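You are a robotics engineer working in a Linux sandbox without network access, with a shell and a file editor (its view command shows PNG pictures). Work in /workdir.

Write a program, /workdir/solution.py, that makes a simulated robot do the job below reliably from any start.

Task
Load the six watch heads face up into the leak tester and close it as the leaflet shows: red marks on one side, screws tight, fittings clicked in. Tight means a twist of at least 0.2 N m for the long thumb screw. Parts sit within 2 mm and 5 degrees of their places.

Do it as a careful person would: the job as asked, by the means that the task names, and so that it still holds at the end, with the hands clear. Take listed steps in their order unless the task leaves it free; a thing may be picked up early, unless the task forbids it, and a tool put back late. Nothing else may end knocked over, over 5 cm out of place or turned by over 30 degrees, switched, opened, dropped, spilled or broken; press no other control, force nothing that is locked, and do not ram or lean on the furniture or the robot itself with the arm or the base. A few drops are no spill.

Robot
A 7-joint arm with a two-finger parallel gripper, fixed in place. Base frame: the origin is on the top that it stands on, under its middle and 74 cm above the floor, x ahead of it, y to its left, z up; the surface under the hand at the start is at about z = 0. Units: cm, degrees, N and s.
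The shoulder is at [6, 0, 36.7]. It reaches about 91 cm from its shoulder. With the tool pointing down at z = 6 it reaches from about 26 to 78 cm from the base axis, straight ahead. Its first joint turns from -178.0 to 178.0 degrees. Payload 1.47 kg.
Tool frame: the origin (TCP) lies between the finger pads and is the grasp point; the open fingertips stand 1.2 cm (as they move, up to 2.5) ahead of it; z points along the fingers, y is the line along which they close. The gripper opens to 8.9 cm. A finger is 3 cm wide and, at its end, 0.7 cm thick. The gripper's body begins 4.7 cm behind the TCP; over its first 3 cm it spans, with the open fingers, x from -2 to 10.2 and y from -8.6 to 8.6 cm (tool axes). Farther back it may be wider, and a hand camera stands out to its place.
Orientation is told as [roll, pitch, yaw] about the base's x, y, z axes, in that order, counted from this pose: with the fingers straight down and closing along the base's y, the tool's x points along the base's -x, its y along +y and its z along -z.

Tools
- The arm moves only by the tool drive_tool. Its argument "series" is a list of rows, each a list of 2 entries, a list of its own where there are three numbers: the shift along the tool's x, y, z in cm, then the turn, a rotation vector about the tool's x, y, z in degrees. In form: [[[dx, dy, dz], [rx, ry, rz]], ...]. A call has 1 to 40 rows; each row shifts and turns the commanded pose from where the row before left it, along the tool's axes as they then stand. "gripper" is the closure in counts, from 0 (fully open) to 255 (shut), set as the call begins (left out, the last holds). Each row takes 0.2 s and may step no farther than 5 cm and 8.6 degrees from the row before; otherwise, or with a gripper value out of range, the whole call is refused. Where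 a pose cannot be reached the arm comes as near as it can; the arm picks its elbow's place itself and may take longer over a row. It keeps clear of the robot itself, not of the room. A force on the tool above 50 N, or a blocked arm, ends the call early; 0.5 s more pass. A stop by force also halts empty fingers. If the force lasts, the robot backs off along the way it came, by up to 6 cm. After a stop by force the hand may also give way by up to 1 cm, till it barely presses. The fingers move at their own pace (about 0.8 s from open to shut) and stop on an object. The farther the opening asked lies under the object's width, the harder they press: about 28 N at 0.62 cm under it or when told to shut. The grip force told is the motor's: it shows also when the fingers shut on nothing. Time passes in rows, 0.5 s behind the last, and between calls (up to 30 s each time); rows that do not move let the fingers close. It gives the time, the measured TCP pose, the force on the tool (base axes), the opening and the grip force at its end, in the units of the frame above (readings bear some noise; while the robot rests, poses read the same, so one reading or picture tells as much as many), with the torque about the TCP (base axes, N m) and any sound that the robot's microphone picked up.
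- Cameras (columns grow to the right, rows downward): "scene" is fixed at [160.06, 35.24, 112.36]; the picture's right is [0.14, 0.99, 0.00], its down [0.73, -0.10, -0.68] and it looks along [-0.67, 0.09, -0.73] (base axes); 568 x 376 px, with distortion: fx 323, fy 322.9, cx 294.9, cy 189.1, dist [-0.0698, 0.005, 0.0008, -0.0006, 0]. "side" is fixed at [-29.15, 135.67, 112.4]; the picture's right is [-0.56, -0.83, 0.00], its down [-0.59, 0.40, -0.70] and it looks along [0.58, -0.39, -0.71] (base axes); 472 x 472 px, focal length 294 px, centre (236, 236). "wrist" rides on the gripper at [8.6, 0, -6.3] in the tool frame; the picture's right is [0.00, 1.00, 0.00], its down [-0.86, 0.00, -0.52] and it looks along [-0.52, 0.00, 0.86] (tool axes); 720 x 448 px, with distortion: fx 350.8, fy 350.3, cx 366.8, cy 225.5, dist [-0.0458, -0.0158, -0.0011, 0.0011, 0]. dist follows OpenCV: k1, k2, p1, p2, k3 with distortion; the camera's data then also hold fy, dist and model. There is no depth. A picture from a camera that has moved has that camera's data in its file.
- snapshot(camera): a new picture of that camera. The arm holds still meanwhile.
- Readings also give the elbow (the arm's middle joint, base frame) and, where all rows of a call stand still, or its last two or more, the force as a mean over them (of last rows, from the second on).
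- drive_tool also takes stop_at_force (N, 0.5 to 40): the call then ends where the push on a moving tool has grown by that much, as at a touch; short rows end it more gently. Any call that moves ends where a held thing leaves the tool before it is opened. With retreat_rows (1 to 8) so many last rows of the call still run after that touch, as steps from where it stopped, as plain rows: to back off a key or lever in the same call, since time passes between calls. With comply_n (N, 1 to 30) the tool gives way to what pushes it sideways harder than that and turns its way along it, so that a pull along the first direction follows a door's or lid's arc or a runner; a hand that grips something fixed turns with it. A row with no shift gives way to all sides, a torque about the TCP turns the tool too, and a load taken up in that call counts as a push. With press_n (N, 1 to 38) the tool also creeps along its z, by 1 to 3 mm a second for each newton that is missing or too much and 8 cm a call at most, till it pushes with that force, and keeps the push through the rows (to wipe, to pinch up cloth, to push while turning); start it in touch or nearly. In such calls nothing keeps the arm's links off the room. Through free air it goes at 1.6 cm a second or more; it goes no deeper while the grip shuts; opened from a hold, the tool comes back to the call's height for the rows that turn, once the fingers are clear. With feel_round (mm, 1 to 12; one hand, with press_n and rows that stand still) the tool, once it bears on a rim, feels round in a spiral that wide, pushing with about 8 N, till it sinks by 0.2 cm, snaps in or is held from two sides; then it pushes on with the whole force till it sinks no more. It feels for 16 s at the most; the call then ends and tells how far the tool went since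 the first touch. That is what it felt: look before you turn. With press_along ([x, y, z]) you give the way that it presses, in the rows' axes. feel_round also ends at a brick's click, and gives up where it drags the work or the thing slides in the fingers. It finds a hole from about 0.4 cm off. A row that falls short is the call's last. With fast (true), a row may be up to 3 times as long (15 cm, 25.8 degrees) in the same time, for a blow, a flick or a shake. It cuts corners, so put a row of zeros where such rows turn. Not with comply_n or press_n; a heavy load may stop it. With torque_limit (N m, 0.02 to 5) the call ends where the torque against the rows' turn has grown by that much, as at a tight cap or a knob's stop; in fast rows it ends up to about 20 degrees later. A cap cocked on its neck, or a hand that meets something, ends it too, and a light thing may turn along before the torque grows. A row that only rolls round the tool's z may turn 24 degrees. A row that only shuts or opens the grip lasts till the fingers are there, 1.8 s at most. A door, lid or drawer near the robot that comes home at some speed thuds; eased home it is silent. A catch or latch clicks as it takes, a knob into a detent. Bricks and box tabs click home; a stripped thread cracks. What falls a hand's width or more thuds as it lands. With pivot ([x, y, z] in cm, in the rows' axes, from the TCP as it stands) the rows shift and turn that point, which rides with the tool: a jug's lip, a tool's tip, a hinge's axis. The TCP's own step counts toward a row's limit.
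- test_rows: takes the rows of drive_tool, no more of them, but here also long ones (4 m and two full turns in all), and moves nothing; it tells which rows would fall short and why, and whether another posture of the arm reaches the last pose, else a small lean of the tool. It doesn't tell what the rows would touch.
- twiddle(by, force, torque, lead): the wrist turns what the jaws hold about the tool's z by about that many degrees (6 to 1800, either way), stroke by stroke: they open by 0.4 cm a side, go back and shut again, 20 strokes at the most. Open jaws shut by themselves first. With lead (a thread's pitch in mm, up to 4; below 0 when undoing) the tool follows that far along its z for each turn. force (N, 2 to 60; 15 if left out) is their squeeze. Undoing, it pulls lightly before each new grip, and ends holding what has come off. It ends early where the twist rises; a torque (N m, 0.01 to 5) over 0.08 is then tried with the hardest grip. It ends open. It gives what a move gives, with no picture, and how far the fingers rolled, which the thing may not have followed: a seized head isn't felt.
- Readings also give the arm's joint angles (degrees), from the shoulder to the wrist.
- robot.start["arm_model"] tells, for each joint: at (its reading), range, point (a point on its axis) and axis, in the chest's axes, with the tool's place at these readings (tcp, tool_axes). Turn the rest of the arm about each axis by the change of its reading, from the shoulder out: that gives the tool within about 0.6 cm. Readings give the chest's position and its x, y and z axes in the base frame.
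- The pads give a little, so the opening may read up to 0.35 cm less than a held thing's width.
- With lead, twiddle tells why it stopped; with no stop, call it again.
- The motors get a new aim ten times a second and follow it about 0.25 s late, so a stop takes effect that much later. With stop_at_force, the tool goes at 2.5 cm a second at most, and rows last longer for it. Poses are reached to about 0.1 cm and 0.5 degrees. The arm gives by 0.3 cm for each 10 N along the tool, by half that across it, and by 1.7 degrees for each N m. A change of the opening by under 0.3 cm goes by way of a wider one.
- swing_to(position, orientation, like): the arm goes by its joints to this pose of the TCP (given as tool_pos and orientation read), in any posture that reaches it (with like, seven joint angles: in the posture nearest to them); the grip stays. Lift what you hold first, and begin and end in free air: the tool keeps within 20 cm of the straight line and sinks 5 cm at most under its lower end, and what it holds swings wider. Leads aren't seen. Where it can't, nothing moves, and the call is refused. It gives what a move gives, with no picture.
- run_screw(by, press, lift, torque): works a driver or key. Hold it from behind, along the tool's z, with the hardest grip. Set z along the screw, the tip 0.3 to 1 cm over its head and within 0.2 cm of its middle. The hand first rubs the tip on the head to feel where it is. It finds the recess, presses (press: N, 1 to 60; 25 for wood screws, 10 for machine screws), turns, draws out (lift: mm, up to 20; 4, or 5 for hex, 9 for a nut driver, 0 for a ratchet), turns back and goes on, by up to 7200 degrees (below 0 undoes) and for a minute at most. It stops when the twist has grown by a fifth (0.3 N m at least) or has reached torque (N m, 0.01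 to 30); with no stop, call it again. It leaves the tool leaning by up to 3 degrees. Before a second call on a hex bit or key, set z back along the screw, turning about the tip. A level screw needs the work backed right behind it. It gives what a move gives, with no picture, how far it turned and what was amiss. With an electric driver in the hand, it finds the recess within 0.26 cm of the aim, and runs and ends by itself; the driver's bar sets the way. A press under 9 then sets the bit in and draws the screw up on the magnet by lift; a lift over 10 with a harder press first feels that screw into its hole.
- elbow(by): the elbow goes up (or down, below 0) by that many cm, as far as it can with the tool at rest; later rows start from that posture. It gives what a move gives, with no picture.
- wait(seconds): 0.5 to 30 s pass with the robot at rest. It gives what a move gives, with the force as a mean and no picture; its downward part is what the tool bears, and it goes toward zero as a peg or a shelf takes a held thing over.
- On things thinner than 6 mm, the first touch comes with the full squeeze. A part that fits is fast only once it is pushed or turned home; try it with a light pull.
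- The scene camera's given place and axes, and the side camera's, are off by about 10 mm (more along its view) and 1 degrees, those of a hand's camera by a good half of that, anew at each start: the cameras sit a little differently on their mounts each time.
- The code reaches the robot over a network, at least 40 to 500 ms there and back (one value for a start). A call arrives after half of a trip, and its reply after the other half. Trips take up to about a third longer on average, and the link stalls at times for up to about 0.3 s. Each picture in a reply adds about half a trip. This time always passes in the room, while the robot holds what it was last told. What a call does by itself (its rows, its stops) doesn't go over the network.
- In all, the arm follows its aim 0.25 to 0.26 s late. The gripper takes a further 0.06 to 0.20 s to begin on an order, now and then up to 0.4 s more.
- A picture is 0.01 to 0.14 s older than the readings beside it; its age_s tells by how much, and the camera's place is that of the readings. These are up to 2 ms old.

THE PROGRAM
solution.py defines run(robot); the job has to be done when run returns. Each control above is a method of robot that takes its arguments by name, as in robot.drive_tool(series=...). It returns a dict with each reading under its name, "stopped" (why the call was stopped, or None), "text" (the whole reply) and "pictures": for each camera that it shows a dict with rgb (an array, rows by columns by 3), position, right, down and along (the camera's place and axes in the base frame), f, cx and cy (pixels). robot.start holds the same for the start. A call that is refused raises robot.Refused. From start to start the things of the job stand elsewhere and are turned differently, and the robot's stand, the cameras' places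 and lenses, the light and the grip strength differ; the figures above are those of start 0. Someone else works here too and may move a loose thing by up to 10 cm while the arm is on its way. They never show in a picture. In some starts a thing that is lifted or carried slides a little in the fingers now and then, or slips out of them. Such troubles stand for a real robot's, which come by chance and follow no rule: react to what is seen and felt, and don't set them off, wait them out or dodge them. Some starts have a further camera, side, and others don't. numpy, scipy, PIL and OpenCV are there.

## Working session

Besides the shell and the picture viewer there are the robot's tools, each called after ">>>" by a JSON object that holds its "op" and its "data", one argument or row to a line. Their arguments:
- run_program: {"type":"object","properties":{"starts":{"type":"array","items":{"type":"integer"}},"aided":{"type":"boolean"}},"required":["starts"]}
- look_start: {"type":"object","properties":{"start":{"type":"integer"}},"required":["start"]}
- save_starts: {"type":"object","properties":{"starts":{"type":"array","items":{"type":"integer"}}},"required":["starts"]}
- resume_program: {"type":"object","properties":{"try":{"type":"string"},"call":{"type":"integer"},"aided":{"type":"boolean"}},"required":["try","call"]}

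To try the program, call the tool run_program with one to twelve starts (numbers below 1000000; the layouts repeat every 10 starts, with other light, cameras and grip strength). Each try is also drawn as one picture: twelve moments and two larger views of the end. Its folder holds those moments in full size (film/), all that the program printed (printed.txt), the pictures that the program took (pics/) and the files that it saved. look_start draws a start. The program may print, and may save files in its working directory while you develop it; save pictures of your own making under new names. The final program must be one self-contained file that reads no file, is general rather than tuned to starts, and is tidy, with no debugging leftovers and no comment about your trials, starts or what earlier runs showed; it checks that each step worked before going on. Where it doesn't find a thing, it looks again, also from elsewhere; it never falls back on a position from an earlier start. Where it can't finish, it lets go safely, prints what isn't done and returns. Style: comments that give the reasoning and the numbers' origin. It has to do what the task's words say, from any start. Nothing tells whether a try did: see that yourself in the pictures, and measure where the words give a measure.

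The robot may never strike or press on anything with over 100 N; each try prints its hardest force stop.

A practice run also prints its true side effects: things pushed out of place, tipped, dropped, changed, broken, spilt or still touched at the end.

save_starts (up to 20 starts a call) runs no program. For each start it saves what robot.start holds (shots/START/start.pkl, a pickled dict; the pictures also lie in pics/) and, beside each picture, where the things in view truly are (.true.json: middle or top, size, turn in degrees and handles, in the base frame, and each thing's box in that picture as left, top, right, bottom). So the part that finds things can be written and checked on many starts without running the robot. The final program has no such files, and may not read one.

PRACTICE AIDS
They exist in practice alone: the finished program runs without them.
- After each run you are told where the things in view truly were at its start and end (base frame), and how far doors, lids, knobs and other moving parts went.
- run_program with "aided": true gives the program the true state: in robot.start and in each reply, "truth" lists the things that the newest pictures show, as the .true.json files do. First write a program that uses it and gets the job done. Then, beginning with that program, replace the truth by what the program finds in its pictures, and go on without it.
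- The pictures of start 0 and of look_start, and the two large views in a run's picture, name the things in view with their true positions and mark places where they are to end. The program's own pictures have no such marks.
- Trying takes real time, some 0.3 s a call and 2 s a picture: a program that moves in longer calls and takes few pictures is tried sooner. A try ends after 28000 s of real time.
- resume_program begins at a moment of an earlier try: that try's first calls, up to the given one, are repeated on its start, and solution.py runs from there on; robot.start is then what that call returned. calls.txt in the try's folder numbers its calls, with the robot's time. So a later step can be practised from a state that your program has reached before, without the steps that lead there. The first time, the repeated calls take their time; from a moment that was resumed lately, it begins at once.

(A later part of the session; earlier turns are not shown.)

```bash
cd /workdir && cat src/p6_job.py
```

```text
# ----------------------------------------------------------------------------------------
# Handling parts
# ----------------------------------------------------------------------------------------

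# Where to try a part that does not go in: twice on the spot, since the arm alone errs by
# 1 mm, then in rings about as far apart as the holes' play.
TRIES = [np.zeros(3)] * 2 + [on_circle(radius, angle) for radius, step in ((0.13, 90), (0.25, 45))
                             for angle in range(0, 360, step)]
TOUCH = 200                                     # a cost that no grasp reaches without touching


def cheapest(options):
    return min(options, key=lambda option: option[0], default=(np.inf, None))


class Handler(Bench):
    def crowding(self, tool, part, frame):
        """A cost for having the open hand round a part that is in this frame: infinite out of
        reach, high where it touches, and rising near other things and near the reach's ends."""
        grip = GRIPS[part.kind]
        low, drawn = Posture(tool), Posture(raised(tool, grip.draw + 1))
        if not (low.possible and drawn.possible):
            return np.inf
        free = room(tool, hand_points(grip.opening(tool, frame)),
                    self.solids(part, grip.support(frame)))
        touch = TOUCH * (1 - free.min()) if free.min() < 0.02 else 0
        strain = max(16.5 - drawn.stretch, low.stretch - 62, 0)
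        _, _, _, _, pitch, heading = polar(tool)
        return (touch + np.sum(np.clip(1 - free / 1.2, 0, 1) ** 2) + 3 * strain
                + (low.roll / 25) ** 4
                + abs(pitch) / 2 + max(abs(pitch) - 40, 0) ** 2 / 20 + (heading / 90) ** 2)

    def placing(self, part, in_hand, goal):
        """The best (cost, tool pose) that puts the part on the goal, or on a turn of it that
        looks the same, with the fingers closing level and the hand within 60 degrees of plumb."""
        tools = [spun(goal, yaw) @ inverse(in_hand)
                 for yaw in range(0, 360, part.kind.period or 10)]
        return cheapest((self.crowding(tool, part, goal) + 2000 * tool[2, 1] ** 2
                         + 5 * TOUCH * (tool[2, 2] > -0.5), tool)
                        for tool in tools if abs(tool[2, 1]) < 0.15 and tool[2, 2] < -0.45)

    def grasps(self, part):
        """(cost, tool pose) of the best grasps at each pitch. A tumbled part is held across
        its axis, and as far aslant as the camera and the wrist clear the table. One that is
        boxed in may be held up to 40 degrees askew, which only serves to get it out."""
        grip, frame, options = GRIPS[part.kind], part.frame, []
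        for pitch in range(-40, 61, 5) if part.tumbled else range(-20, 41, 5):
            if part.tumbled:
                tools = [grip.tool_across(frame, yaw_of(frame) + yaw, pitch)
                         for yaw in range(0, 360, 10)]
            else:
                tools = [grip.tool(frame, yaw, pitch, side) for yaw in range(0, 360, 10)
                         for side in ((1, -1) if grip.offset else (1,))]
            if part.kind is LID:                # its sockets stand on the boss's -x and +x
                tools = [tool for tool in tools if abs(tool[:3, 1] @ frame[:3, 0]) < 0.5]
            row = []
            for tool in tools:
                skew = askew(tool, frame)
                if skew < 0.65:
                    alike = sum((tool[:3, 1] @ bad[:3, 1]) ** 4 * (tool[:3, 2] @ bad[:3, 2]) ** 20
                                for bad in part.shunned)
                    row.append((self.crowding(tool, part, frame) + 30 * alike
                                + 100 * skew ** 2 + TOUCH * (skew > 0.26), tool))
            options += sorted(row, key=lambda pair: pair[0])[:12 if part.kind.period else 2]
        return [option for option in options if option[0] < np.inf]

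    def plan(self, part, goal, grasps):
        """The (cost, grasp) that is best for taking the part and for putting it on the goal."""
        hold = GRIPS[part.kind].hold
        return cheapest((cost + self.placing(part, hold(grasp, part.frame), goal)[0], grasp)
                        for cost, grasp in grasps)

    def hover(self, tool, height):
        """The pose over this one from which to look: high enough for the hand to open wide,
        and leaning as needed to stay in reach."""
        over = raised(tool, height)
        while room(over, hand_points(9), self.solids()).min() < 0.5:
            over = raised(over, 1)
        options = [over @ pose((0, 0, 0), turn((0, extra, 0))) for extra in (0, 5, -5, 10, -10)]
        return next(filter(in_reach, options), over)

    def reach_for(self, part, grasp):
        """Brings the open fingers round the part, where a last look shows it."""
        arm, grip = self.arm, GRIPS[part.kind]
        in_hand = inverse(grasp) @ part.frame
        run_up = 2.5 * (UP if part.tumbled else part.frame[:3, 2])
        self.travel(self.hover(shifted(grasp, run_up), 3.5))
        if not self.spot(part, self.look()):
            raise Lost(part, [part.frame[:3, 3]])
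        grasp = part.frame @ inverse(in_hand)
        arm.fingers(grip.opening(grasp, part.frame))
        if arm.move(shifted(grasp, run_up), stop_at_force=6):
            arm.move(grasp, 0.4, stop_at_force=6)
        # Beside a tumbled part a finger may end on a tray's edge, and still reach its middle.
        short = 0.45 if part.tumbled else 0.2
        if arm.miss() > 0.8 or arm.reply["stopped"] and arm.tool[2, 3] > grasp[2, 3] + short:
            part.shunned.append(grasp)
            raise Lost(part, [part.frame[:3, 3]])

    def take(self, part, grasp):
        arm, grip = self.arm, GRIPS[part.kind]
        if grasp is None:
            raise Trouble(f"there is no way to hold the {part.kind.name}")
        side, skew = grip.hold(grasp, part.frame)[1, 3], askew(grasp, part.frame)
        self.reach_for(part, grasp)
        arm.fingers(0)
        if not -0.4 < arm.width - grip.width < 0.4 + skew:      # it may jam corner to corner
            part.shunned.append(grasp)
            raise Lost(part, [part.frame[:3, 3]])
        self.held, self.in_hand = part, grip.hold(arm.tool, part.frame)
        self.in_hand[1, 3] = side               # the fingers centre it between them

    def lift(self):
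        """Draws the gripped part out of its holder."""
        self.held.fitted = False
        self.arm.rise(GRIPS[self.held.kind].draw, pace=1.0)
        self.check_held()
        self.held.shunned.clear()

    def sits_fast(self, by):
        """Whether the gripped part withstands a pull of 4 N, which is too little to lift the
        tester. A loose part rises by so many cm."""
        self.arm.rise(by, pace=0.1, stop_at_force=4)
        self.check_held()
        return bool(self.arm.reply["stopped"])

    def see_in_hand(self):
        """Measures how the held part has slid. The long parts look much alike all along the line
        of sight, so at first only their slide under their weight is fitted, and the screw's tilt
        where the camera looks down its shank. A larger tilt counts if it fits clearly better."""
        self.check_held()
        kind, view = self.held.kind, self.look()
        frame = view.tool @ self.in_hand
        along, across = view.tool[:3, 0], view.tool[:3, 1]
        lever = frame[:3, 3] - carry(view.tool, (0, 0, fingertip(view.width) - 1))
        freedoms = [slide(UP, 0.3), slide(across, 0.05)]
        if kind not in (SCREW, PUMP):
            freedoms += [slide(np.cross(across, UP), 0.2)]
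        if kind in (RACK, LID, TUBE) or kind is SCREW and polar(view.tool)[4] > -15:
            freedoms += [swivel(across, 2, lever)]
        if kind in (RACK, LID, TUBE):
            freedoms += [swivel(along, 1, lever)] + kind.freedoms[2:]
        outline = kind.body if self.held.tumbled else kind.bare
        fits = [Fit(outline, raised(frame, -drop), [view], freedoms, (5, 3, 2))
                for drop in (0, 0.3, 0.6, 0.9)]
        fit = max(fits, key=lambda fit: fit.match)
        if kind in (SCREW, PUMP, VALVE, GAUGE) and fit.match < 0.85:
            freedoms = freedoms[:2] + [slide(np.cross(across, UP), 0.15), swivel(across, 6, lever)]
            fits = [Fit(outline, nudged(frame, slide(UP, -drop) + swivel(across, tilt, lever)),
                        [view], freedoms, (5, 3, 2))
                    for drop in (0, 0.4, 0.8, -0.4) for tilt in (0, 7, -7, 14, -14)]
            tilted = max(fits, key=lambda fit: fit.score)
            if tilted.match > max(fit.match + 0.15, 0.7):
                fit = tilted
        note("held", fit, np.array([np.cross(across, UP), across, UP]) @ (fit.frame[:3, 3] - frame[:3, 3]), turn_vector(view.tool[:3, :3].T @ fit.frame[:3, :3] @ frame[:3, :3].T @ view.tool[:3, :3]))
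        if fit.match > 0.45:
            self.in_hand = inverse(view.tool) @ fit.frame
        return view

    def over(self, goal):
        """How high the held part stands over the goal."""
        return self.held_frame()[2, 3] - goal[2, 3]

    def steer(self, frame):
        self.arm.steer(frame @ inverse(self.in_hand))
        self.check_held()

    def sink(self, goal, enough):
        """Lowers the held part until it bears, and tells how high over the goal it stands.
        A stop on a chamfer eases the hand sideways, so it goes on while it gains."""
        height = np.inf
        while True:
            last, height = height, self.over(goal)
            note("sink", self.held_frame()[:3, 3] - goal[:3, 3])
            if height < enough or last - height < 0.08:
                return height
            self.arm.rise(-height - 0.4, pace=0.1, stop_at_force=4)
            self.check_held()

    def bring(self, goal, entry, holder):
        """Carries the held part to over the goal, sees that the holder is still there, and
        gives the turn of the goal that the part is to take."""
        for _ in range(2):                      # a part that has tilted needs another hand pose
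            _, tool = self.placing(self.held, self.in_hand, goal)
            if tool is None:
                raise Stuck(f"the {self.held.kind.name} sits askew in the hand")
            goal = tool @ self.in_hand
            self.travel(raised(tool, entry + 1.5))
            if self.refit(holder, self.see_in_hand()) is None:
                raise Lost(holder, [holder.frame[:3, 3]])
            if lean_of(self.held_frame()) < 5:
                break
        self.steer(raised(goal, entry + 1.5))   # lined up before it passes its neighbours
        return goal

    def enter(self, goal, entry, tries=TRIES):
        """Gets the held part onto the goal, whose hole or peg begins `entry` cm over it.
        False if it still stands too high at the last try."""
        for count, offset in enumerate(tries):
            if count:
                self.arm.rise(entry + 0.35 - self.over(goal), pace=0.5)
            enough = min(entry / 2 + 0.01 * count, 0.25)
            self.steer(shifted(goal, offset + UP * (entry + 0.35)))
            if self.sink(goal, enough) < enough:
                return True
            self.see_in_hand()                  # it may only have slid in the fingers
            if self.over(goal) < enough:
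                return True
        return False

    def release(self, kind):
        """Opens no wider than the neighbours allow, and draws the fingers up off the part."""
        arm, self.held = self.arm, None
        arm.fingers(GRIPS[kind].width + GRIPS[kind].play)
        arm.rise(2.5, pace=1.0)
        arm.move(self.hover(arm.aim, 4))
        arm.fingers(9)

    def let_go(self, frame, holder, within):
        """Releases the held part, and checks that it stands `within` so many cm of its place on
        the holder. A head may tip its rack by 7 degrees until the other two balance it."""
        part, seat = self.held, inverse(holder.frame) @ frame
        part.frame, part.fitted = frame, True
        self.release(part.kind)
        view = self.look()
        self.spot(holder, view)
        part.frame = holder.frame @ seat
        give = HEIGHT + LEAN if part.kind is HEAD else [slide(UP, 0.1)]
        seen = self.refit(part, view, part.kind.freedoms + give)
        if seen is None or min(apart(seen, frame), apart(seen, part.frame)) > within:
            raise Lost(part, [frame[:3, 3]])
        return view

    def brink(self, place):
        """A cost that rises toward the table's front edge, since round parts roll."""
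        return -carry(inverse(self.base.frame), place)[1] / 2

    def turn_over(self, part, grasps):
        """Lays a tumbled part down in a clearing, as nearly upright as it rests and the hand
        can turn it, and pointing so that a slanting hand can then right it."""
        grip, goals = GRIPS[part.kind], []
        grasps = [option for option in grasps if option[0] < TOUCH] or grasps
        now = lean_of(part.frame)
        leans = [lean for lean in range(grip.lie, 141, 10) if now - 105 < lean < now - 30]
        for place, bearing, lean in itertools.product(self.clearings, range(0, 360, 30),
                                                      leans or [grip.lie]):
            toward = azimuth(place) + bearing
            goal = leaning(place + UP * grip.rise(lean), toward, lean, grip.waist)
            ends = carry(goal, [UP * 0, UP * grip.waist])
            later = self.crowding(grip.tool_across(goal, toward, 45), part, goal)
            # A head that is not turned as far as onto its edge falls back on its face.
            futile = 15 * np.clip(lean - 87, 0, 10) * (part.kind is HEAD)
            if gaps(ends * (1, 1, 0), self.stands + self.standing(part)).min() > 3:
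                goals.append((2 * lean + futile + min(later, TOUCH) / 2 + self.brink(place), goal))
        cost, grasp, goal = np.inf, None, None
        for least, option in sorted(goals, key=lambda pair: pair[0]):
            if least < cost:
                more, way = self.plan(part, option, grasps)
                if least + more < cost:
                    cost, grasp, goal = least + more, way, option
        note("turn_over", cost, grasp is not None and (polar(grasp), lean_of(goal), goal[:3, 3]))
        self.take(part, grasp)
        self.lift()
        _, tool = self.placing(part, self.in_hand, goal)
        self.travel(raised(tool, 2))
        self.arm.move(raised(tool, -0.4), 0.2, stop_at_force=3)
        self.release(part.kind)
        part.frame = self.hunt(part.kind, [goal[:3, 3]], part)

    def park(self):
        """Sets the held part down in a clearing."""
        part, solids = self.held, self.stands + self.standing()
        options = [(self.brink(place), *self.placing(part, self.in_hand, pose(place)))
                   for place in self.clearings if gaps(place[None], solids) > 6.2]
        _, tool = cheapest((3 * brink + cost, tool) for brink, cost, tool in options)
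        if tool is not None:
            part.frame = tool @ self.in_hand
        self.put_back()

    def put_back(self):
        """Sets the held part down where it was taken from."""
        kind, home = self.held.kind, self.held.frame
        entry = GRIPS[kind].draw - 1
        self.travel(raised(home @ inverse(self.in_hand), entry + 1.5))
        self.see_in_hand()
        self.enter(home, entry)
        self.release(kind)
```

```bash
cd /workdir && cat src/p5_bench.py
```

```text
# ----------------------------------------------------------------------------------------
# The bench: what stands where, and how the hand gets about
# ----------------------------------------------------------------------------------------

# A true fit scores 0.6 and more unless it is in glare. A false one reaches 0.4 in a search of
# the whole bench, but only 0.25 at one given place.
SURE, LIKELY = 0.5, 0.4


class Part:
    def __init__(self, kind, frame):
        self.kind, self.frame = kind, frame
        self.fitted = False                     # it sits in the tester
        self.shunned = []                       # grasps that did not work where it is now

    @property
    def tumbled(self):
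        return self.kind.body is not None and tumbled(self.frame)

    def solids(self, frame=None):
        """Upright cylinders round it, as rows of (x, y, radius, low, top) in the base frame."""
        frame = self.frame if frame is None else frame
        sine, cosine = np.hypot(*frame[:2, 2]), abs(frame[2, 2])
        rows = []
        for x, y, radius, height in self.kind.solids:
            x, y, z = carry(frame, (x, y, height / 2))
            half = height / 2 * cosine + radius * sine
            rows.append((x, y, radius + height / 2 * sine, z - half, z + half))
        return rows


def gaps(points, solids):
    """For each point, about how far it is from the nearest solid."""
    x, y, radius, _, top = np.array(solids).T
    sideways = np.hypot(points[:, :1] - x, points[:, 1:2] - y) - radius
    return np.maximum(sideways, points[:, 2:] - top).min(axis=1)


def room(tool, points, solids):
    """The gaps at these tool-frame points, and at the wrist's housing, a ball of 6.5 cm."""
    wrist = Posture(tool).wrist[None]
    return np.r_[gaps(carry(tool, points), solids), gaps(wrist, solids) - 6.5]


def view_pose(target, distance, heading, pitch):
    """The tool pose that has the target in the middle of the picture."""
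    tool = hand_pose(target, azimuth(target) + 180 + heading, pitch)
    return shifted(tool, target - carry(tool @ CAMERA, (0, 0, distance)))


class Bench:
    def __init__(self, robot):
        self.arm = Arm(robot)
        self.mount = np.eye(4)
        self.base = None
        self.parts = []
        self.stands = []                        # solids of the leaflet's and the screws' stands
        self.clearings = []
        self.unknown = 9.0                      # how high things not yet found may reach
        self.held = None                        # the part in the hand
        self.in_hand = None                     # its frame in the tool's

    def held_frame(self):
        return self.arm.tool @ self.in_hand

    def standing(self, without=None):
        return [solid for part in [self.base] + self.parts
                if part is not without and part is not self.held for solid in part.solids()]

    def solids(self, without=None, floor=np.inf):
        """All that the hand must keep off. Beside a part that lies on the bare table, the
        fingers may go below the trays' top, down to its `floor`."""
        return [(0, 0, 500, 0, min(self.unknown, floor))] + self.stands + self.standing(without)

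    def blockers(self, without=None):
        """All that may hide a part from the camera."""
        return self.standing(without) + (self.held.solids(self.held_frame()) if self.held else [])

    def route(self, goal):
        """Up, over and down to the goal, as low as leaves 1.5 cm to spare."""
        start, points = self.arm.aim, hand_points(self.arm.width)
        if self.held:
            ends = [(x, y, 0) + on_circle(radius * share, angle, z)
                    for x, y, radius, top in self.held.kind.solids
                    for share in (0.5, 1) for angle in range(0, 360, 15) for z in (0, top)]
            points = np.vstack([points, carry(self.in_hand, ends)])
        solids = self.solids()
        for height in np.arange(min(start[2, 3], goal[2, 3], HIGH), HIGH + 1, 1.0):
            first, last = [raised(end, max(height - end[2, 3], 0)) for end in (start, goal)]
            if all(room(tool, points, solids).min() > 1.5
                   for tool in [first] + arc(first, last, 1.5)):
                break
        return line(start, first) + arc(first, last) + line(last, goal)

    def travel(self, goal):
        """Goes to the goal; a second time from a fresh posture if the arm does not get there,
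        or ends so twisted that it may not get on."""
        arm = self.arm
        for fresh in (arm.twisted(), True):
            if fresh:
                note("UNTWIST", arm.joints)
                arm.untwist(goal)
            arm.take_bearings()
            way = self.route(goal)
            arrived = arm.follow(way, rest=1)
            if self.held:
                self.check_held(way)
            if arrived:
                arm.straighten()
                arm.take_bearings()
                if fresh or self.held or not arm.twisted():
                    return
        raise Trouble("the hand was stopped on its way")

    def check_held(self, way=()):
        """If the part has left the fingers, it fell somewhere along the way so far, and well
        before the end: that shows only once the fingers have shut."""
        if self.arm.width > GRIPS[self.held.kind].width - 0.4:
            return
        here = self.arm.tool
        way = list(way) or [here]
        way = way[:np.argmin([apart(tool, here) for tool in way]) + 1]
        places = [carry(tool @ self.in_hand, (0, 0, 0)) * (1, 1, 0) for tool in way[::4]]
        note("SLIP", self.held.kind.name, places)
        raise Lost(self.held, places)

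    def look(self):
        picture = self.arm.robot.snapshot(camera="wrist")["pictures"]["wrist"]
        return View(picture, self.arm.width, self.mount)

    def look_from(self, tool):
        self.travel(tool)
        return self.look()

    def first_view(self, tools):
        """A list of the view from the first of these poses that has room; empty if none has, or
        if the hand does not get there."""
        for tool in filter(in_reach, tools):
            if room(tool, hand_points(self.arm.width), self.solids()).min() > 2:
                with contextlib.suppress(Trouble):
                    return [self.look_from(tool)]
                break
        return []

    def views_of(self, target, distance):
        """Two views of a place from different sides."""
        return [view for side in (1, -1) for view in self.first_view(
            view_pose(target, distance + more, side * heading, pitch) for more in (0, 6)
            for heading in (35, 70, 15, 110) for pitch in (15, 25, 5, 35, -5, 45, -15))]

    def close_views(self, kind, frame):
        """From above, a head on its edge does not show which side is its face, nor one on its
        face how it leans. So it is also looked at aslant, from over its axis."""
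        middle = carry(frame, UP * kind.rings[0] / 2)
        views = self.views_of(middle, 22)
        if kind is HEAD and tumbled(frame):
            heading = wrap(yaw_of(frame) - azimuth(middle), 180)
            views += self.first_view(view_pose(middle, 24, heading + aside, pitch)
                                     for pitch in (-10, 0, 60, 10) for aside in (0, 30, -30))
        return views

    def glimpse(self, angle):
        """Looks straight down from well over the leaflet. Gives the best fit of the base, if
        any, and the view. The fit's height is left free for the camera's unknown mount."""
        arm, tool = self.arm, from_polar([angle, 44, HIGH, 0, 25, 0])
        arm.climb()
        if not arm.swing(tool):
            arm.follow(arc(arm.aim, tool), rest=1)
        view = self.look()
        fits = [Fit(BASE.outline, fit.frame, [view], BASE.freedoms + HEIGHT)
                for fit in search(BASE, [view], (10, 6, 3, 2))]
        note("glimpse", *fits[:2])
        return max(fits, key=lambda fit: fit.score, default=None), view

    def find_base(self):
        """Turns farther and farther from where the hand began, first to the side where watch
        heads show. At the picture's side a finger may hide the red mark, so the base is looked
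        at once more from straight above, where a true fit scores 0.85 and a false one 0.35."""
        self.arm.fingers(9)
        first, side = azimuth(self.arm.aim[:3, 3]), 0
        for offset in (0, 20, 45, 70, -20, -45, -70):
            fit, view = self.glimpse(first + side * offset)
            if not side:
                heads = [head.frame for head in search(HEAD, [view]) if head.score > SURE]
                side = np.copysign(1, wrap(azimuth(heads[0][:3, 3]) - first) if heads else -first)
            if fit and fit.score > 0.3:
                fit, view = self.glimpse(azimuth(fit.frame[:3, 3]))
                if fit and fit.score > 0.6 and self.calibrate(fit.frame, view):
                    return
        raise Trouble("the tester's base is nowhere to be seen")

    def calibrate(self, frame, first_view):
        """Fits the camera's mount and the base together. The mount is off by up to 1.2 cm, and
        only views that differ in heading and pitch tell that from an error in the place."""
        frame = raised(frame, -frame[2, 3])
        self.base = Part(BASE, frame)
        # Until the leaflet is found, it is taken to stand right behind the trays.
        self.stands = leaflet_solids(frame @ pose((0, 14, 0)))
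        centre = frame[:3, 3] + UP * FLOOR
        views = [first_view] + [
            self.look_from(view_pose(centre, *where))
            for where in ((25, 60, 20), (24, 125, 0), (22, 0, 0), (24, -125, 0), (22, -60, 10))]
        fit = Fit(BASE.outline, frame, views, BASE.freedoms, (30, 20, 12, 6, 3, 2, 2),
                  calibrate=True)
        note("calibrated", fit)
        self.base.frame = fit.frame
        self.stands = leaflet_solids(leaflet_foot(fit.frame, views))
        if fit.match < 0.7:
            self.mount[:] = np.eye(4)
        return fit.match >= 0.7

    def on_bench(self, fit):
        """Whether a fit lies within 10 cm of the trays, or behind them down on the table, and so
        is no drawing on the leaflet; and is not the robot's own round foot."""
        x, y, z = carry(inverse(self.base.frame), fit.frame[:3, 3])
        return (abs(x) < 50 and -28 < y < (35 if z < 2.6 else 19)
                and apart(fit.frame, pose(SHOULDER)) > 8)

    def survey(self):
        """Finds the parts in the trays, which lie at the base's two ends."""
        views = [view for x in (25, -25)
                 for view in self.views_of(carry(self.base.frame, (x, -2, 0)), 33)]
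        for kind in KINDS:
            fits = [fit for fit in search(kind, views) if fit.score > SURE and self.on_bench(fit)]
            note("survey", kind.name, *[fit.score for fit in fits])
            self.parts += [Part(kind, fit.frame) for fit in fits[:kind.number]]
        for kind in KINDS:
            while len(self.of_kind(kind)) < kind.number:
                self.parts.append(Part(kind, self.hunt(kind)))
        self.stands += [(*part.frame[:2, 3], 0.8, 0, 6.8) for part in self.of_kind(SCREW)]
        self.unknown = TRAY
        # Flat places to lay a part down: the table in front of the tester, between the trays,
        # and where the large parts stood, once they are gone.
        self.clearings = [carry(self.base.frame, (x, -14, 0)) for x in (-4, 0, 4)]
        self.clearings += [part.frame[:3, 3] for part in self.parts if not part.kind.body]

    def of_kind(self, kind):
        return [part for part in self.parts if part.kind is kind]

    def hunt(self, kind, places=(), lost=None):
        """The frame of a part that is lost or not yet known. It is looked for at these places
        first, then all over the bench."""
        others = [part.frame for part in self.of_kind(kind) if part is not lost]

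        def possible(fit, taken):
            """Collars, pads and rims look like parts, but their evidence stays under 40."""
            lowest = min(GRIPS[kind].support(fit.frame) if kind.body else np.inf, fit.frame[2, 3])
            return (self.on_bench(fit) and -0.7 < lowest < 10 and fit.evidence > 40
                    and all(np.linalg.norm((fit.frame - frame)[:3, 3]) > 1.5 for frame in taken))

        around = [carry(self.base.frame, (x, y, 0)) for y in (-2, -14, 9) for x in (25, -25, 0)]
        for place, distance in [(place, 28) for place in places] + [(p, 33) for p in around]:
            views = self.views_of(place, distance)
            fits = search_fallen(kind, views, place)
            if kind.body:
                fits = [fit for fit in fits if not tumbled(fit.frame)]
                fits += search_tumbled(kind, views, place, self.blockers(lost))
            fits.sort(key=lambda fit: -fit.evidence)
            note("hunt", kind.name, place, *[fit for fit in fits if fit.score > LIKELY and possible(fit, others)][:3])
            tried = []                          # a closer look tells look-alikes from the part
            for fit in fits:
                if len(tried) < 2 and fit.score > LIKELY and possible(fit, others + tried):
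                    tried.append(fit.frame)
                    closer = self.close_views(kind, fit.frame)
                    fit = self.measure(kind, fit.frame, closer or views, lost)
                    if fit.score > SURE and possible(fit, others):
                        return fit.frame
        raise Trouble(f"a {kind.name} is nowhere to be seen")

    def measure(self, kind, frame, views, part):
        """Fits a part with all its freedoms. A wide part can lie aslant on a rim; a slim one
        stands or topples, so that a small lean of it is the fit's error."""
        freedoms, blockers = kind.freedoms + HEIGHT, self.blockers(part)
        if kind.body and tumbled(frame):
            frame = fit_tumbled(kind, frame, views, (10, 6, 3), blockers).frame
            fit = fit_tumbled(kind, frame, views, (3, 2), blockers)
            note("tumbled", fit)
            return fit
        for reaches in ((10, 6, 3), (3, 2)):
            fit = Fit(kind.outline, frame, views, freedoms + LEAN, reaches, blockers)
            frame = fit.frame
        note("closer", fit)
        if lean_of(frame) < (1.5 if kind in (RACK, HEAD, TUBE, LID) else 10):
            middle = carry(frame, UP * kind.rings[0])
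            frame = upright(middle - UP * kind.rings[0], yaw_of(frame))
            fit = Fit(kind.outline, frame, views, freedoms, (3, 2), blockers)
        return fit

    def refit(self, part, view, freedoms=None):
        """The part's frame, if it shows near where it was or is hidden; otherwise None. The
        wider search is for a tray that has been nudged."""
        outline, usual = part.kind.outline, part.kind.freedoms
        if part.tumbled:
            outline, usual = part.kind.body, LEVEL + SPIN
        fits = []
        for reaches in ((6, 3, 2), (16, 10, 6, 3, 2)):
            fits.append(Fit(outline, part.frame, [view], freedoms or usual, reaches,
                            self.blockers(part)))
            note("spot", part.kind.name, fits[-1], fits[-1].frame[:3, 3] - part.frame[:3, 3])
            if fits[0].count < 25:
                return part.frame
            if fits[-1].match > 0.6:
                break
        best = max(fits, key=lambda fit: fit.match)
        return best.frame if best.match > LIKELY else None

    def spot(self, part, view):
        """Brings a part's place up to date; False if it is gone."""
        frame = self.refit(part, view)
        if frame is not None:
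            part.frame = frame
        return frame is not None
```

```bash
cd /workdir && cat src/p3_parts.py src/final_run.py src/devtail.py build.py
```

```text
# ----------------------------------------------------------------------------------------
# The parts. Their sizes were measured from close pictures, to about 0.2 mm.
# ----------------------------------------------------------------------------------------

TRAY = 0.6                                      # the trays' top
FLOOR = 1.2                                     # the top of the tester's base plate
CORNERS = [(5.4, 5.4), (-5.4, -5.4), (5.4, -5.4), (-5.4, 5.4)]      # screws, crosswise
BUSH_TOP = 2.35                                 # the threaded bushes that take the screws
POCKETS = [on_circle(2.87, angle, 0.3) for angle in (90, 210, 330)]  # in a rack's frame
RACK_STEP = 1.8                                 # a rack's hub carries the next rack this high
TUBE_HEIGHT = 5.0
LID_UNDER, LID_TOP = 0.6, 1.6                   # the lid's plate, over its spigot's end


class Kind:
    """What is known of one kind of part.
    rest: the height of its foot in the tray. solids: (x, y, radius, top) cylinders round it.
    rings: (height over its foot, [(radius, mix)]) by which it is searched for.
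    marks: points whose `mark_mix` is highest at the right yaw, which repeats by `period`."""

    def __init__(self, name, number, rest, outline, rings, solids, marks=(), mark_mix=None,
                 period=None):
        self.name, self.number, self.rest, self.outline = name, number, rest, outline
        self.rings, self.solids = rings, solids
        self.marks, self.mark_mix, self.period = np.array(marks), mark_mix, period
        self.freedoms = LEVEL + (SPIN if period else [])
        self.bare = outline                     # its outline when it hangs in the hand
        self.body = None                        # the same from any side, if it can tumble


def plug(mix=BRASS, count=16):
    """The brass stub with which each fitting begins."""
    outline = Outline().rim(np.zeros(3), 0.35, mix, NEAR, count)
    return outline.flank(0.37, 0, 0.9, mix).solid(0, 0, 0.37, 0, 0.9)


def base_kind():
    """Its frame has the red mark on the -x side, as the lid's has."""
    outline = Outline().box((0, 0, FLOOR), 7.45, 7.45, BLUE, FAR)
    outline.box((-6.85, 0, FLOOR), 0.43, 2.2, RED, count=8)
    outline.rim((0, 0, 1.78), 5.68, LIGHT, NEAR, 90).rim((0, 0, FLOOR), 5.68, LIGHT, FAR, 90)
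    outline.rim((0, 0, 1.78), 6.07, -LIGHT, FAR, 90).rim((0, 0, FLOOR), 6.07, -LIGHT, NEAR, 90)
    for x, y in CORNERS:
        outline.rim((x, y, BUSH_TOP), 0.76, -BLUE, FAR, 20).solid(x, y, 0.76, FLOOR, BUSH_TOP)
    marks = [(-6.85, y, FLOOR) for y in np.linspace(-2.2, 2.2, 9)]
    solids = [(0, 0, 7.5, FLOOR)] + [(x, y, radius, top) for x, y in CORNERS
                                     for radius, top in ((0.8, BUSH_TOP), (2.4, FLOOR))]
    return Kind("tester base", 1, 0, outline, (1.5, [(5.6, LIGHT), (6.15, -LIGHT)]),
                solids, marks, RED, 360)


def rack_kind():
    """Its three-cornered socket is turned like the base's peg at the same yaw."""
    outline = Outline().rim((0, 0, 0.3), 5.04, CREAM, count=120).solid(0, 0, 0.8, 0.3, 2.2)
    marks = []
    for pocket in POCKETS:
        outline.rim(pocket, 1.99, LIGHT, FAR)   # the shaded inner wall of a pocket
        marks += [pocket + on_circle(2.04, angle, 0.1) for angle in range(0, 360, 12)]
    return Kind("watch rack", 2, TRAY, outline, (0.3, [(5.04, CREAM)]),
                [(0, 0, 5.05, 0.3), (0, 0, 0.8, 2.4)], marks, -LIGHT, 120)


def head_kind():
    """The orange ring shows only on the face."""
    outline = Outline().rim((0, 0, 1.03), 1.69, RED).rim((0, 0, 1.03), 1.455, -RED)
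    kind = Kind("watch head", 6, 1.05, outline.post(1.925, 0.1, 0.89, -LIGHT),
                (1.03, [(1.75, RED), (1.4, -RED)]), [(0, 0, 1.95, 1.05)])
    kind.body = outline
    return kind


def tube_kind():
    outline = Outline().rim((0, 0, 0), 5.2, -SMOKY, FAR, 120).rim((0, 0, 0), 5.6, SMOKY, NEAR, 120)
    outline.rim((0, 0, TUBE_HEIGHT), 5.6, SMOKY, FAR, 120)
    outline.rim((0, 0, TUBE_HEIGHT), 5.2, -SMOKY, NEAR, 120)
    outline.flank(5.6, 0, TUBE_HEIGHT, SMOKY)
    return Kind("chamber tube", 1, TRAY, outline, (TUBE_HEIGHT, [(5.6, SMOKY)]),
                [(0, 0, 5.6, TUBE_HEIGHT)])


def lid_kind():
    outline = Outline().box((0, 0, LID_TOP), 6.59, 6.59, BLUE, FAR, 30)
    outline.box((0, 0, LID_UNDER), 6.59, 6.59, BLUE, NEAR, 30)
    outline.box((-6.0, 0, LID_TOP), 0.45, 2.2, RED, count=8)
    outline.rim((0, 0, 3.2), 1.61, -BLUE, FAR).solid(0, 0, 1.6, LID_TOP, 3.2)
    for x, y in CORNERS:
        outline.rim((x, y, LID_TOP), 0.35, -BLUE, count=12)
    for x in (-4, 4):
        outline.rim((x, 0, LID_TOP), 1.29, -BLUE, count=30).solid(x, 0, 0.76, LID_TOP, 2.6)
    marks = [(-6.0, y, LID_TOP) for y in np.linspace(-2.2, 2.2, 9)]
    solids = [(0, 0, 7.0, LID_TOP), (0, 0, 1.6, 3.2), (-4, 0, 0.8, 2.6), (4, 0, 0.8, 2.6)]
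    solids += [(0.88 * x, 0.88 * y, 2.6, LID_TOP) for x, y in CORNERS]
    return Kind("lid", 1, TRAY, outline, (3.2, [(1.61, -BLUE)]), solids, marks, RED, 360)


def screw_kind():
    """From the side, the gleam along the steel shank shows better than the shank's edges."""
    outline, bare, body = [Outline().post(1.26, 6.0, 7.0, -LIGHT) for _ in range(3)]
    kind = Kind("thumb screw", 4, 0.8, outline, (6.8, [(1.3, -LIGHT)]), [(0, 0, 1.3, 7.1)])
    kind.bare = bare.flank(0.29, 0, 4.5, ANY).rim((0, 0, 0), 0.29, ANY, NEAR, 24)
    kind.body = body.post(0.28, 0, 1.4, -LIGHT, 12).flank(0.1, 1.4, 5.4, LIGHT)
    kind.body.solid(0, 0, 0.6, 5.5, 6.0)
    return kind


def pump_kind():
    outline, bare = [part.rim((0, 0, 1.2), 0.98, ANY, NEAR).flank(1.0, 1.2, 6.3, ANY)
                     .solid(0, 0, 1.18, 7.1, 7.6) for part in (Outline(), plug(ANY, 24))]
    outline.rim((0, 0, 7.58), 1.18, -LIGHT, FAR)
    kind = Kind("hand pump", 1, 0.8, outline, (7.5, [(1.2, -LIGHT)]), [(0, 0, 1.2, 7.9)])
    kind.bare = bare.solid(0, 0, 1.0, 1.2, 6.3)     # in the hand its cap is black on black
    kind.body = plug().post(0.97, 1.1, 6.3, -LIGHT, 36).post(1.18, 7.2, 7.75, -LIGHT, 36)
    return kind


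def valve_kind():
    outline = Outline().post(0.855, 1.56, 2.86, DEEP_RED)
    kind = Kind("bleed valve", 1, 0.8, outline, (2.6, [(0.9, RED)]), [(0, 0, 0.9, 2.9)])
    kind.bare = plug(ANY, 24).solid(0, 0, 0.65, 0.9, 1.56).post(0.855, 1.56, 2.86, DEEP_RED)
    kind.body = plug().post(0.62, 0.9, 1.56, BRASS, 16).post(0.855, 1.56, 2.86, DEEP_RED)
    return kind


def gauge_kind():
    """The needle's hub counts as much as the dial's edge, which a gleaming bezel can hide."""
    outline, body = [part.rim((0, 0, 3.18), 1.905, LIGHT).rim((0, 0, 3.18), 0.155, -LIGHT)
                     for part in (Outline(), plug())]
    kind = Kind("pressure gauge", 1, 0.8, outline, (3.18, [(1.95, LIGHT)]), [(0, 0, 2.1, 3.2)])
    kind.body = body.post(0.65, 0.9, 1.5, BRASS, 32).post(2.05, 1.7, 3.1, ANY)
    return kind


BASE, RACK, HEAD, TUBE, LID = base_kind(), rack_kind(), head_kind(), tube_kind(), lid_kind()
SCREW, PUMP, VALVE, GAUGE = screw_kind(), pump_kind(), valve_kind(), gauge_kind()
KINDS = (RACK, HEAD, TUBE, LID, SCREW, PUMP, VALVE, GAUGE)


def best_turn(kind, frame, views):
    """The frame turned about its axis, to 2 degrees, so that the part's marks show best."""
    if not kind.period:
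        return frame
    frames = [spun(frame, yaw) for yaw in range(0, kind.period, 2)]
    points = np.array([carry(frame, kind.marks) for frame in frames])
    score = np.zeros(len(frames))
    for view in views:
        pixels = view.project(points)
        shows = view.sample(pixels, view.free()) == 255
        if shows.any():
            tone = view.sample(pixels) @ kind.mark_mix
            score += np.sum((tone - np.median(tone[shows])) * shows, axis=1)
    return frames[np.argmax(score)]


def leaflet_foot(base, views):
    """The frame of the leaflet's lower edge, somewhere to the base's +y: the line across which
    the wood gives way to paper, which has more blue for its red."""
    feet = [base @ upright((0, y, 0), yaw) for y in np.arange(13, 28, 0.25)
            for yaw in range(-20, 21)]
    strips = [(x, y, z) for y, z in ((-0.4, 0), (0.3, 0.4)) for x in range(-10, 11)]
    points, score = np.array([carry(foot, strips) for foot in feet]), np.zeros(len(feet))
    for view in views:
        pixels = view.project(points)
        rgb, shows = view.sample(pixels), np.hsplit(view.sample(pixels, view.free()) == 255, 2)
        wood, paper = np.hsplit(rgb[..., 2] / (rgb[..., 0] + 5), 2)
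        score += np.sum(np.clip(paper - wood, -0.15, 0.15) * shows[0] * shows[1], axis=1)
    return feet[np.argmax(score)]


def leaflet_solids(foot):
    """Steps round the leaflet, which is 42 cm long and leans back by 19 cm to 27 cm high."""
    return [(*carry(foot, (x, 15 + y, 0))[:2], 15, 0, 1.42 * behind) for x in range(-18, 19, 9)
            for y, behind in itertools.pairwise((0, 2, 4, 7, 11, 15, 19))]


def search(kind, views, reaches=(6, 3, 2)):
    """Fits of the kind's outline at its likeliest places in the views, the best first."""
    height, rings = kind.rings
    fits = []
    for place in ring_places(views, kind.rest + height, rings, kind.number + 4):
        frame = best_turn(kind, pose(place - UP * height), views)
        fits.append(Fit(kind.outline, frame, views, kind.freedoms, reaches))
    return sorted(fits, key=lambda fit: -fit.score)


def resting_poses(kind, view, place):
    """Where a part may have come to rest the right way up: nearly level, on the table or on
    anything up to the lid; a large one also steeply against something near the place."""
    height, rings = kind.rings
    for rest in np.arange(0, 8, 1.5):
        for middle in ring_places([view], rest + height, rings, kind.number + 2):
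            yield pose(middle - UP * height)
    for lean in () if kind.body else range(20, 71, 10):
        foot = np.r_[place[:2], TRAY + kind.solids[0][2] * np.sin(np.radians(lean))]
        frames = [spun(leaning(foot, toward, lean, 0), yaw) for toward in range(0, 360, 15)
                  for yaw in (range(0, 90, 10) if kind is LID else (0,))]
        yield from likely_poses(kind.outline, frames, view, kind.number + 1)


def search_fallen(kind, views, place):
    """Fits of a part in those poses, first in one view and then in all. Seen edge on, a flat
    part would fit any straight line."""
    freedoms = kind.freedoms + HEIGHT + LEAN
    fits = []
    for view in views:
        for frame in resting_poses(kind, view, place):
            fit = Fit(kind.outline, best_turn(kind, frame, [view]), [view], freedoms, (10, 6, 3, 2))
            if fit.score > 0.3 and unit((view.camera - fit.frame)[:3, 3]) @ fit.frame[:3, 2] > 0.3:
                frame = best_turn(kind, fit.frame, [view])
                fits.append(Fit(kind.outline, frame, views, freedoms, (15, 10, 6, 3, 2)))
    return fits


def fit_tumbled(kind, frame, views, reaches, blockers):
    """Fits a small part whichever way it lies, and also turned end for end."""
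    middle = kind.body.middle()
    fits = []
    for start in (frame, frame @ pose(2 * middle * UP, turn((0, 180, 0)))):
        swivels = [swivel(start[:3, k], 10, -middle * start[:3, 2]) for k in (0, 1)]
        fits.append(Fit(kind.body, start, views, LEVEL + HEIGHT + swivels, reaches, blockers))
    fit = max(fits, key=lambda fit: fit.evidence)
    toward = np.degrees(np.arctan2(fit.frame[1, 2], fit.frame[0, 2]))
    fit.frame = leaning(fit.frame[:3, 3], toward, lean_of(fit.frame), 0)
    return fit


def search_tumbled(kind, views, place, blockers):
    """Fits of a small part that lies near a place: on the table, in the tester or on its lid.
    From one attitude to the next, the part's ends move by 0.7 cm at most."""
    middle = kind.body.middle()
    step = 10 if middle > 2 else 20
    attitudes = [(toward, lean) for lean in range(0, 181, step) for toward in
                 np.linspace(0, 360, int(360 / step * np.sin(np.radians(lean))) + 2)[1:]]
    fits = []
    for view, height in itertools.product(views, (1, 4, 8)):
        frames = [leaning(np.r_[place[:2], height], *attitude, middle) for attitude in attitudes]
        for frame in likely_poses(kind.body, frames, view, kind.number + 4):
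            fit = fit_tumbled(kind, frame, [view], (6, 3, 2), blockers)
            if fit.score > 0.3:
                fits.append(fit_tumbled(kind, fit.frame, views, (15, 10, 6, 3, 2), blockers))
    return fits


def run(robot):
    job = Job(robot)
    steps = job.steps()
    try:
        while steps:
            steps[0][1]()
            steps.pop(0)
    except Exception as trouble:                # whatever it is, the hand has to let go safely
        print(f"Stopped: {trouble}.")
    job.withdraw()
    if steps:
        print("Not done: " + "; ".join(name for name, _ in steps) + ".")
    else:
        print("The leak tester is loaded and closed.")


# ---- dev ----
import pickle, base64, traceback, time
np.set_printoptions(suppress=True, precision=2, linewidth=200)
BYNAME = {k.name: k for k in (BASE, RACK, HEAD, TUBE, LID, SCREW, PUMP, VALVE, GAUGE)}
def note(*a):
    def f(x):
        if isinstance(x, Fit): return f'<{x.frame[:3,3]} y{yaw_of(x.frame):.1f} l{lean_of(x.frame):.1f} m{x.match:.2f} n{x.count}>'
        if isinstance(x, float): return f'{x:.2f}'
        return str(x)
    LOG.append('# ' + ' '.join(map(f, a)))
LOG = []; SEEN = {}
class Proxy:
    def __init__(s, r, n=0): s.r = r; s.start = r.start; s.Refused = r.Refused; s.n = n; s.w = r.start.get('grip_width'); s.last = r.start
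    def __getattr__(s, name):
        def call(**k):
            rep = getattr(s.r, name)(**k); s.n += 1
            kk = {a: (len(b) if a == 'series' else b) for a, b in k.items() if a not in ('press_along', 'position', 'orientation', 'like')}
            if name == 'snapshot':
                pickle.dump(dict(pic=rep['pictures'][k['camera']], w=s.w), open(f's{s.n:04d}.pkl', 'wb'))
                LOG.append(f'{s.n} snap')
                tr = rep.get('truth') or []
                for t in (tr['things'] if isinstance(tr, dict) else tr):
                    c = np.r_[t['centre'], (t.get('tilt') or 0) / 10, (t.get('yaw') or 0) * ('screw' in t['name'])]; old = SEEN.setdefault(t['name'], [])
                    if not any(np.linalg.norm(c - o) < 0.15 for o in old) and t.get('tilt') is not None and 'plug' not in t['name']:
                        old.append(c)
                        if s.n > 30 or len(old) > 1 and ('base' in t['name'] or 'board' in t['name']): LOG.append(f"#T {t['name']} {t['centre']} yaw {t.get('yaw')} tilt {t.get('tilt')} z {t.get('foot_top_z')}")
            elif 'tool_pos' in rep:
                s.w = rep['grip_width']; s.last = rep
                extra = [l for l in rep['text'].split('\n') if not l.startswith(('time', 'tool_pos', 'orientation', 'ft_force', 'wrist_torque', 'grip_width', 'finger_force', 'joint angles', 'elbow', 'chest', 'mean force', 'joints allow'))]
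                LOG.append(f"{s.n} {name[:5]} {kk} t{rep['time']:.0f} p{rep['tool_pos']} o{rep['orientation']} F{rep['ft_force']} T{rep['wrist_torque']} w{rep['grip_width']} q{[round(x) for x in rep['joint angles']]} {' | '.join(extra)}".replace("'", '').replace(', ', ',').replace('series: ', 'n').replace('stop_at_force: ', 'sf').replace('gripper: ', 'g').replace('the force on the tool changed by as much as was asked; the commanded pose now lies on the rows line,as far along as the tool got', 'SF').replace('out of reach,approached as far as the arm can', 'OOR'))
            else: LOG.append(f"{s.n} {name} {rep['text']}")
            return rep
        return call
def dump(job, k):
    def plain(v):
        if isinstance(v, Part): return ('PART', id(v), {**v.__dict__, 'kind': v.kind.name})
        if isinstance(v, (list, tuple)): return type(v)(plain(x) for x in v)
        return v
    st = {a: plain(v) for a, v in job.__dict__.items() if a != 'arm'}
    pickle.dump(dict(st=st, aim=job.arm.aim, k=k, n=job.arm.robot.n, last={a: b for a, b in job.arm.robot.last.items() if a not in ('pictures', 'truth')}), open(f'state{k:02d}.pkl', 'wb'))
def restore(job, S):
    seen = {}
    def live(v):
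        if isinstance(v, tuple) and v and isinstance(v[0], str) and v[0] == 'PART':
            if v[1] not in seen:
                p = Part.__new__(Part); p.__dict__.update(v[2]); p.kind = BYNAME[v[2]['kind']]; seen[v[1]] = p
            return seen[v[1]]
        if isinstance(v, (list, tuple)): return type(v)(live(x) for x in v)
        return v
    for a, v in S['st'].items(): setattr(job, a, live(v))
    if 'unknown' not in S['st']: job.unknown = TRAY
    job.arm.aim = S['aim']
def run(robot):
    S = min((pickle.loads(base64.b64decode(s)) for s in STATE.split(',')), key=lambda S: abs(S['last']['time'] - robot.start['time'])) if STATE else None
    if S: robot.start.update({a: b for a, b in S['last'].items() if a not in robot.start})
    job = Job(Proxy(robot, S['n'] if S else 0))
    if S: restore(job, S)
    try:
        steps = job.steps()
        for k in range(S['k'] if S else 0, min(len(steps), STOP)):
            dump(job, k)
            note('=== STEP', k, steps[k][0], 'call', job.arm.robot.n)
            steps[k][1]()
            if k == 1: note('mount', job.mount[:3, 3], turn_vector(job.mount[:3, :3]), 'base', job.base.frame[:3, 3], yaw_of(job.base.frame), [(p.kind.name[-5:], p.frame[:2, 3].round(1).tolist()) for p in job.parts])
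        dump(job, min(len(steps), STOP))
        experiment(job)
        if STOP >= len(steps): job.withdraw(); job.look(); print('ALL DONE', [l for l in LOG if 'LOST' in l or 'SLIP' in l or 'UNTW' in l].__len__())
    except Exception:
        LOG.append(traceback.format_exc()); print(LOG[max(i for i, l in enumerate(LOG) if 'STEP' in l or i == 0)], traceback.format_exc()[-160:])
        try:
            job.look(); job.withdraw(); job.look()
        except Exception: pass
    finally:
        open('log.txt', 'w').write('\n'.join(LOG) + '\n')
def experiment(job): pass
"""build.py [final] [stop=K] [state=runs/X/stateKK.pkl] [exp=file.py]"""
import sys,glob,base64,pickle
a=dict(x.split('=') if '=' in x else (x,1) for x in sys.argv[1:])
s=''.join(open(f).read() for f in sorted(glob.glob('/workdir/src/p[0-9]*.py')))
if 'final' in a:
    import re
    s=re.sub(r'\n *note\(.*\)(?=\n)','',s)+open('/workdir/src/final_run.py').read()
else:
    s+=open('/workdir/src/devtail.py').read()
    st=''
    if 'state' in a:
        bs=[open(f,'rb').read() for f in a['state'].split(',')]; st=','.join(base64.b64encode(b).decode() for b in bs); print('resume at call',[(pickle.loads(b)['n'],pickle.loads(b)['last']['time']) for b in bs])
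    s+=f"STATE={st!r}\nSTOP={a.get('stop',99)}\n"
    if 'exp' in a: s+=open(a['exp']).read()
compile(s,'solution.py','exec')
open('/workdir/solution.py','w').write(s)
```

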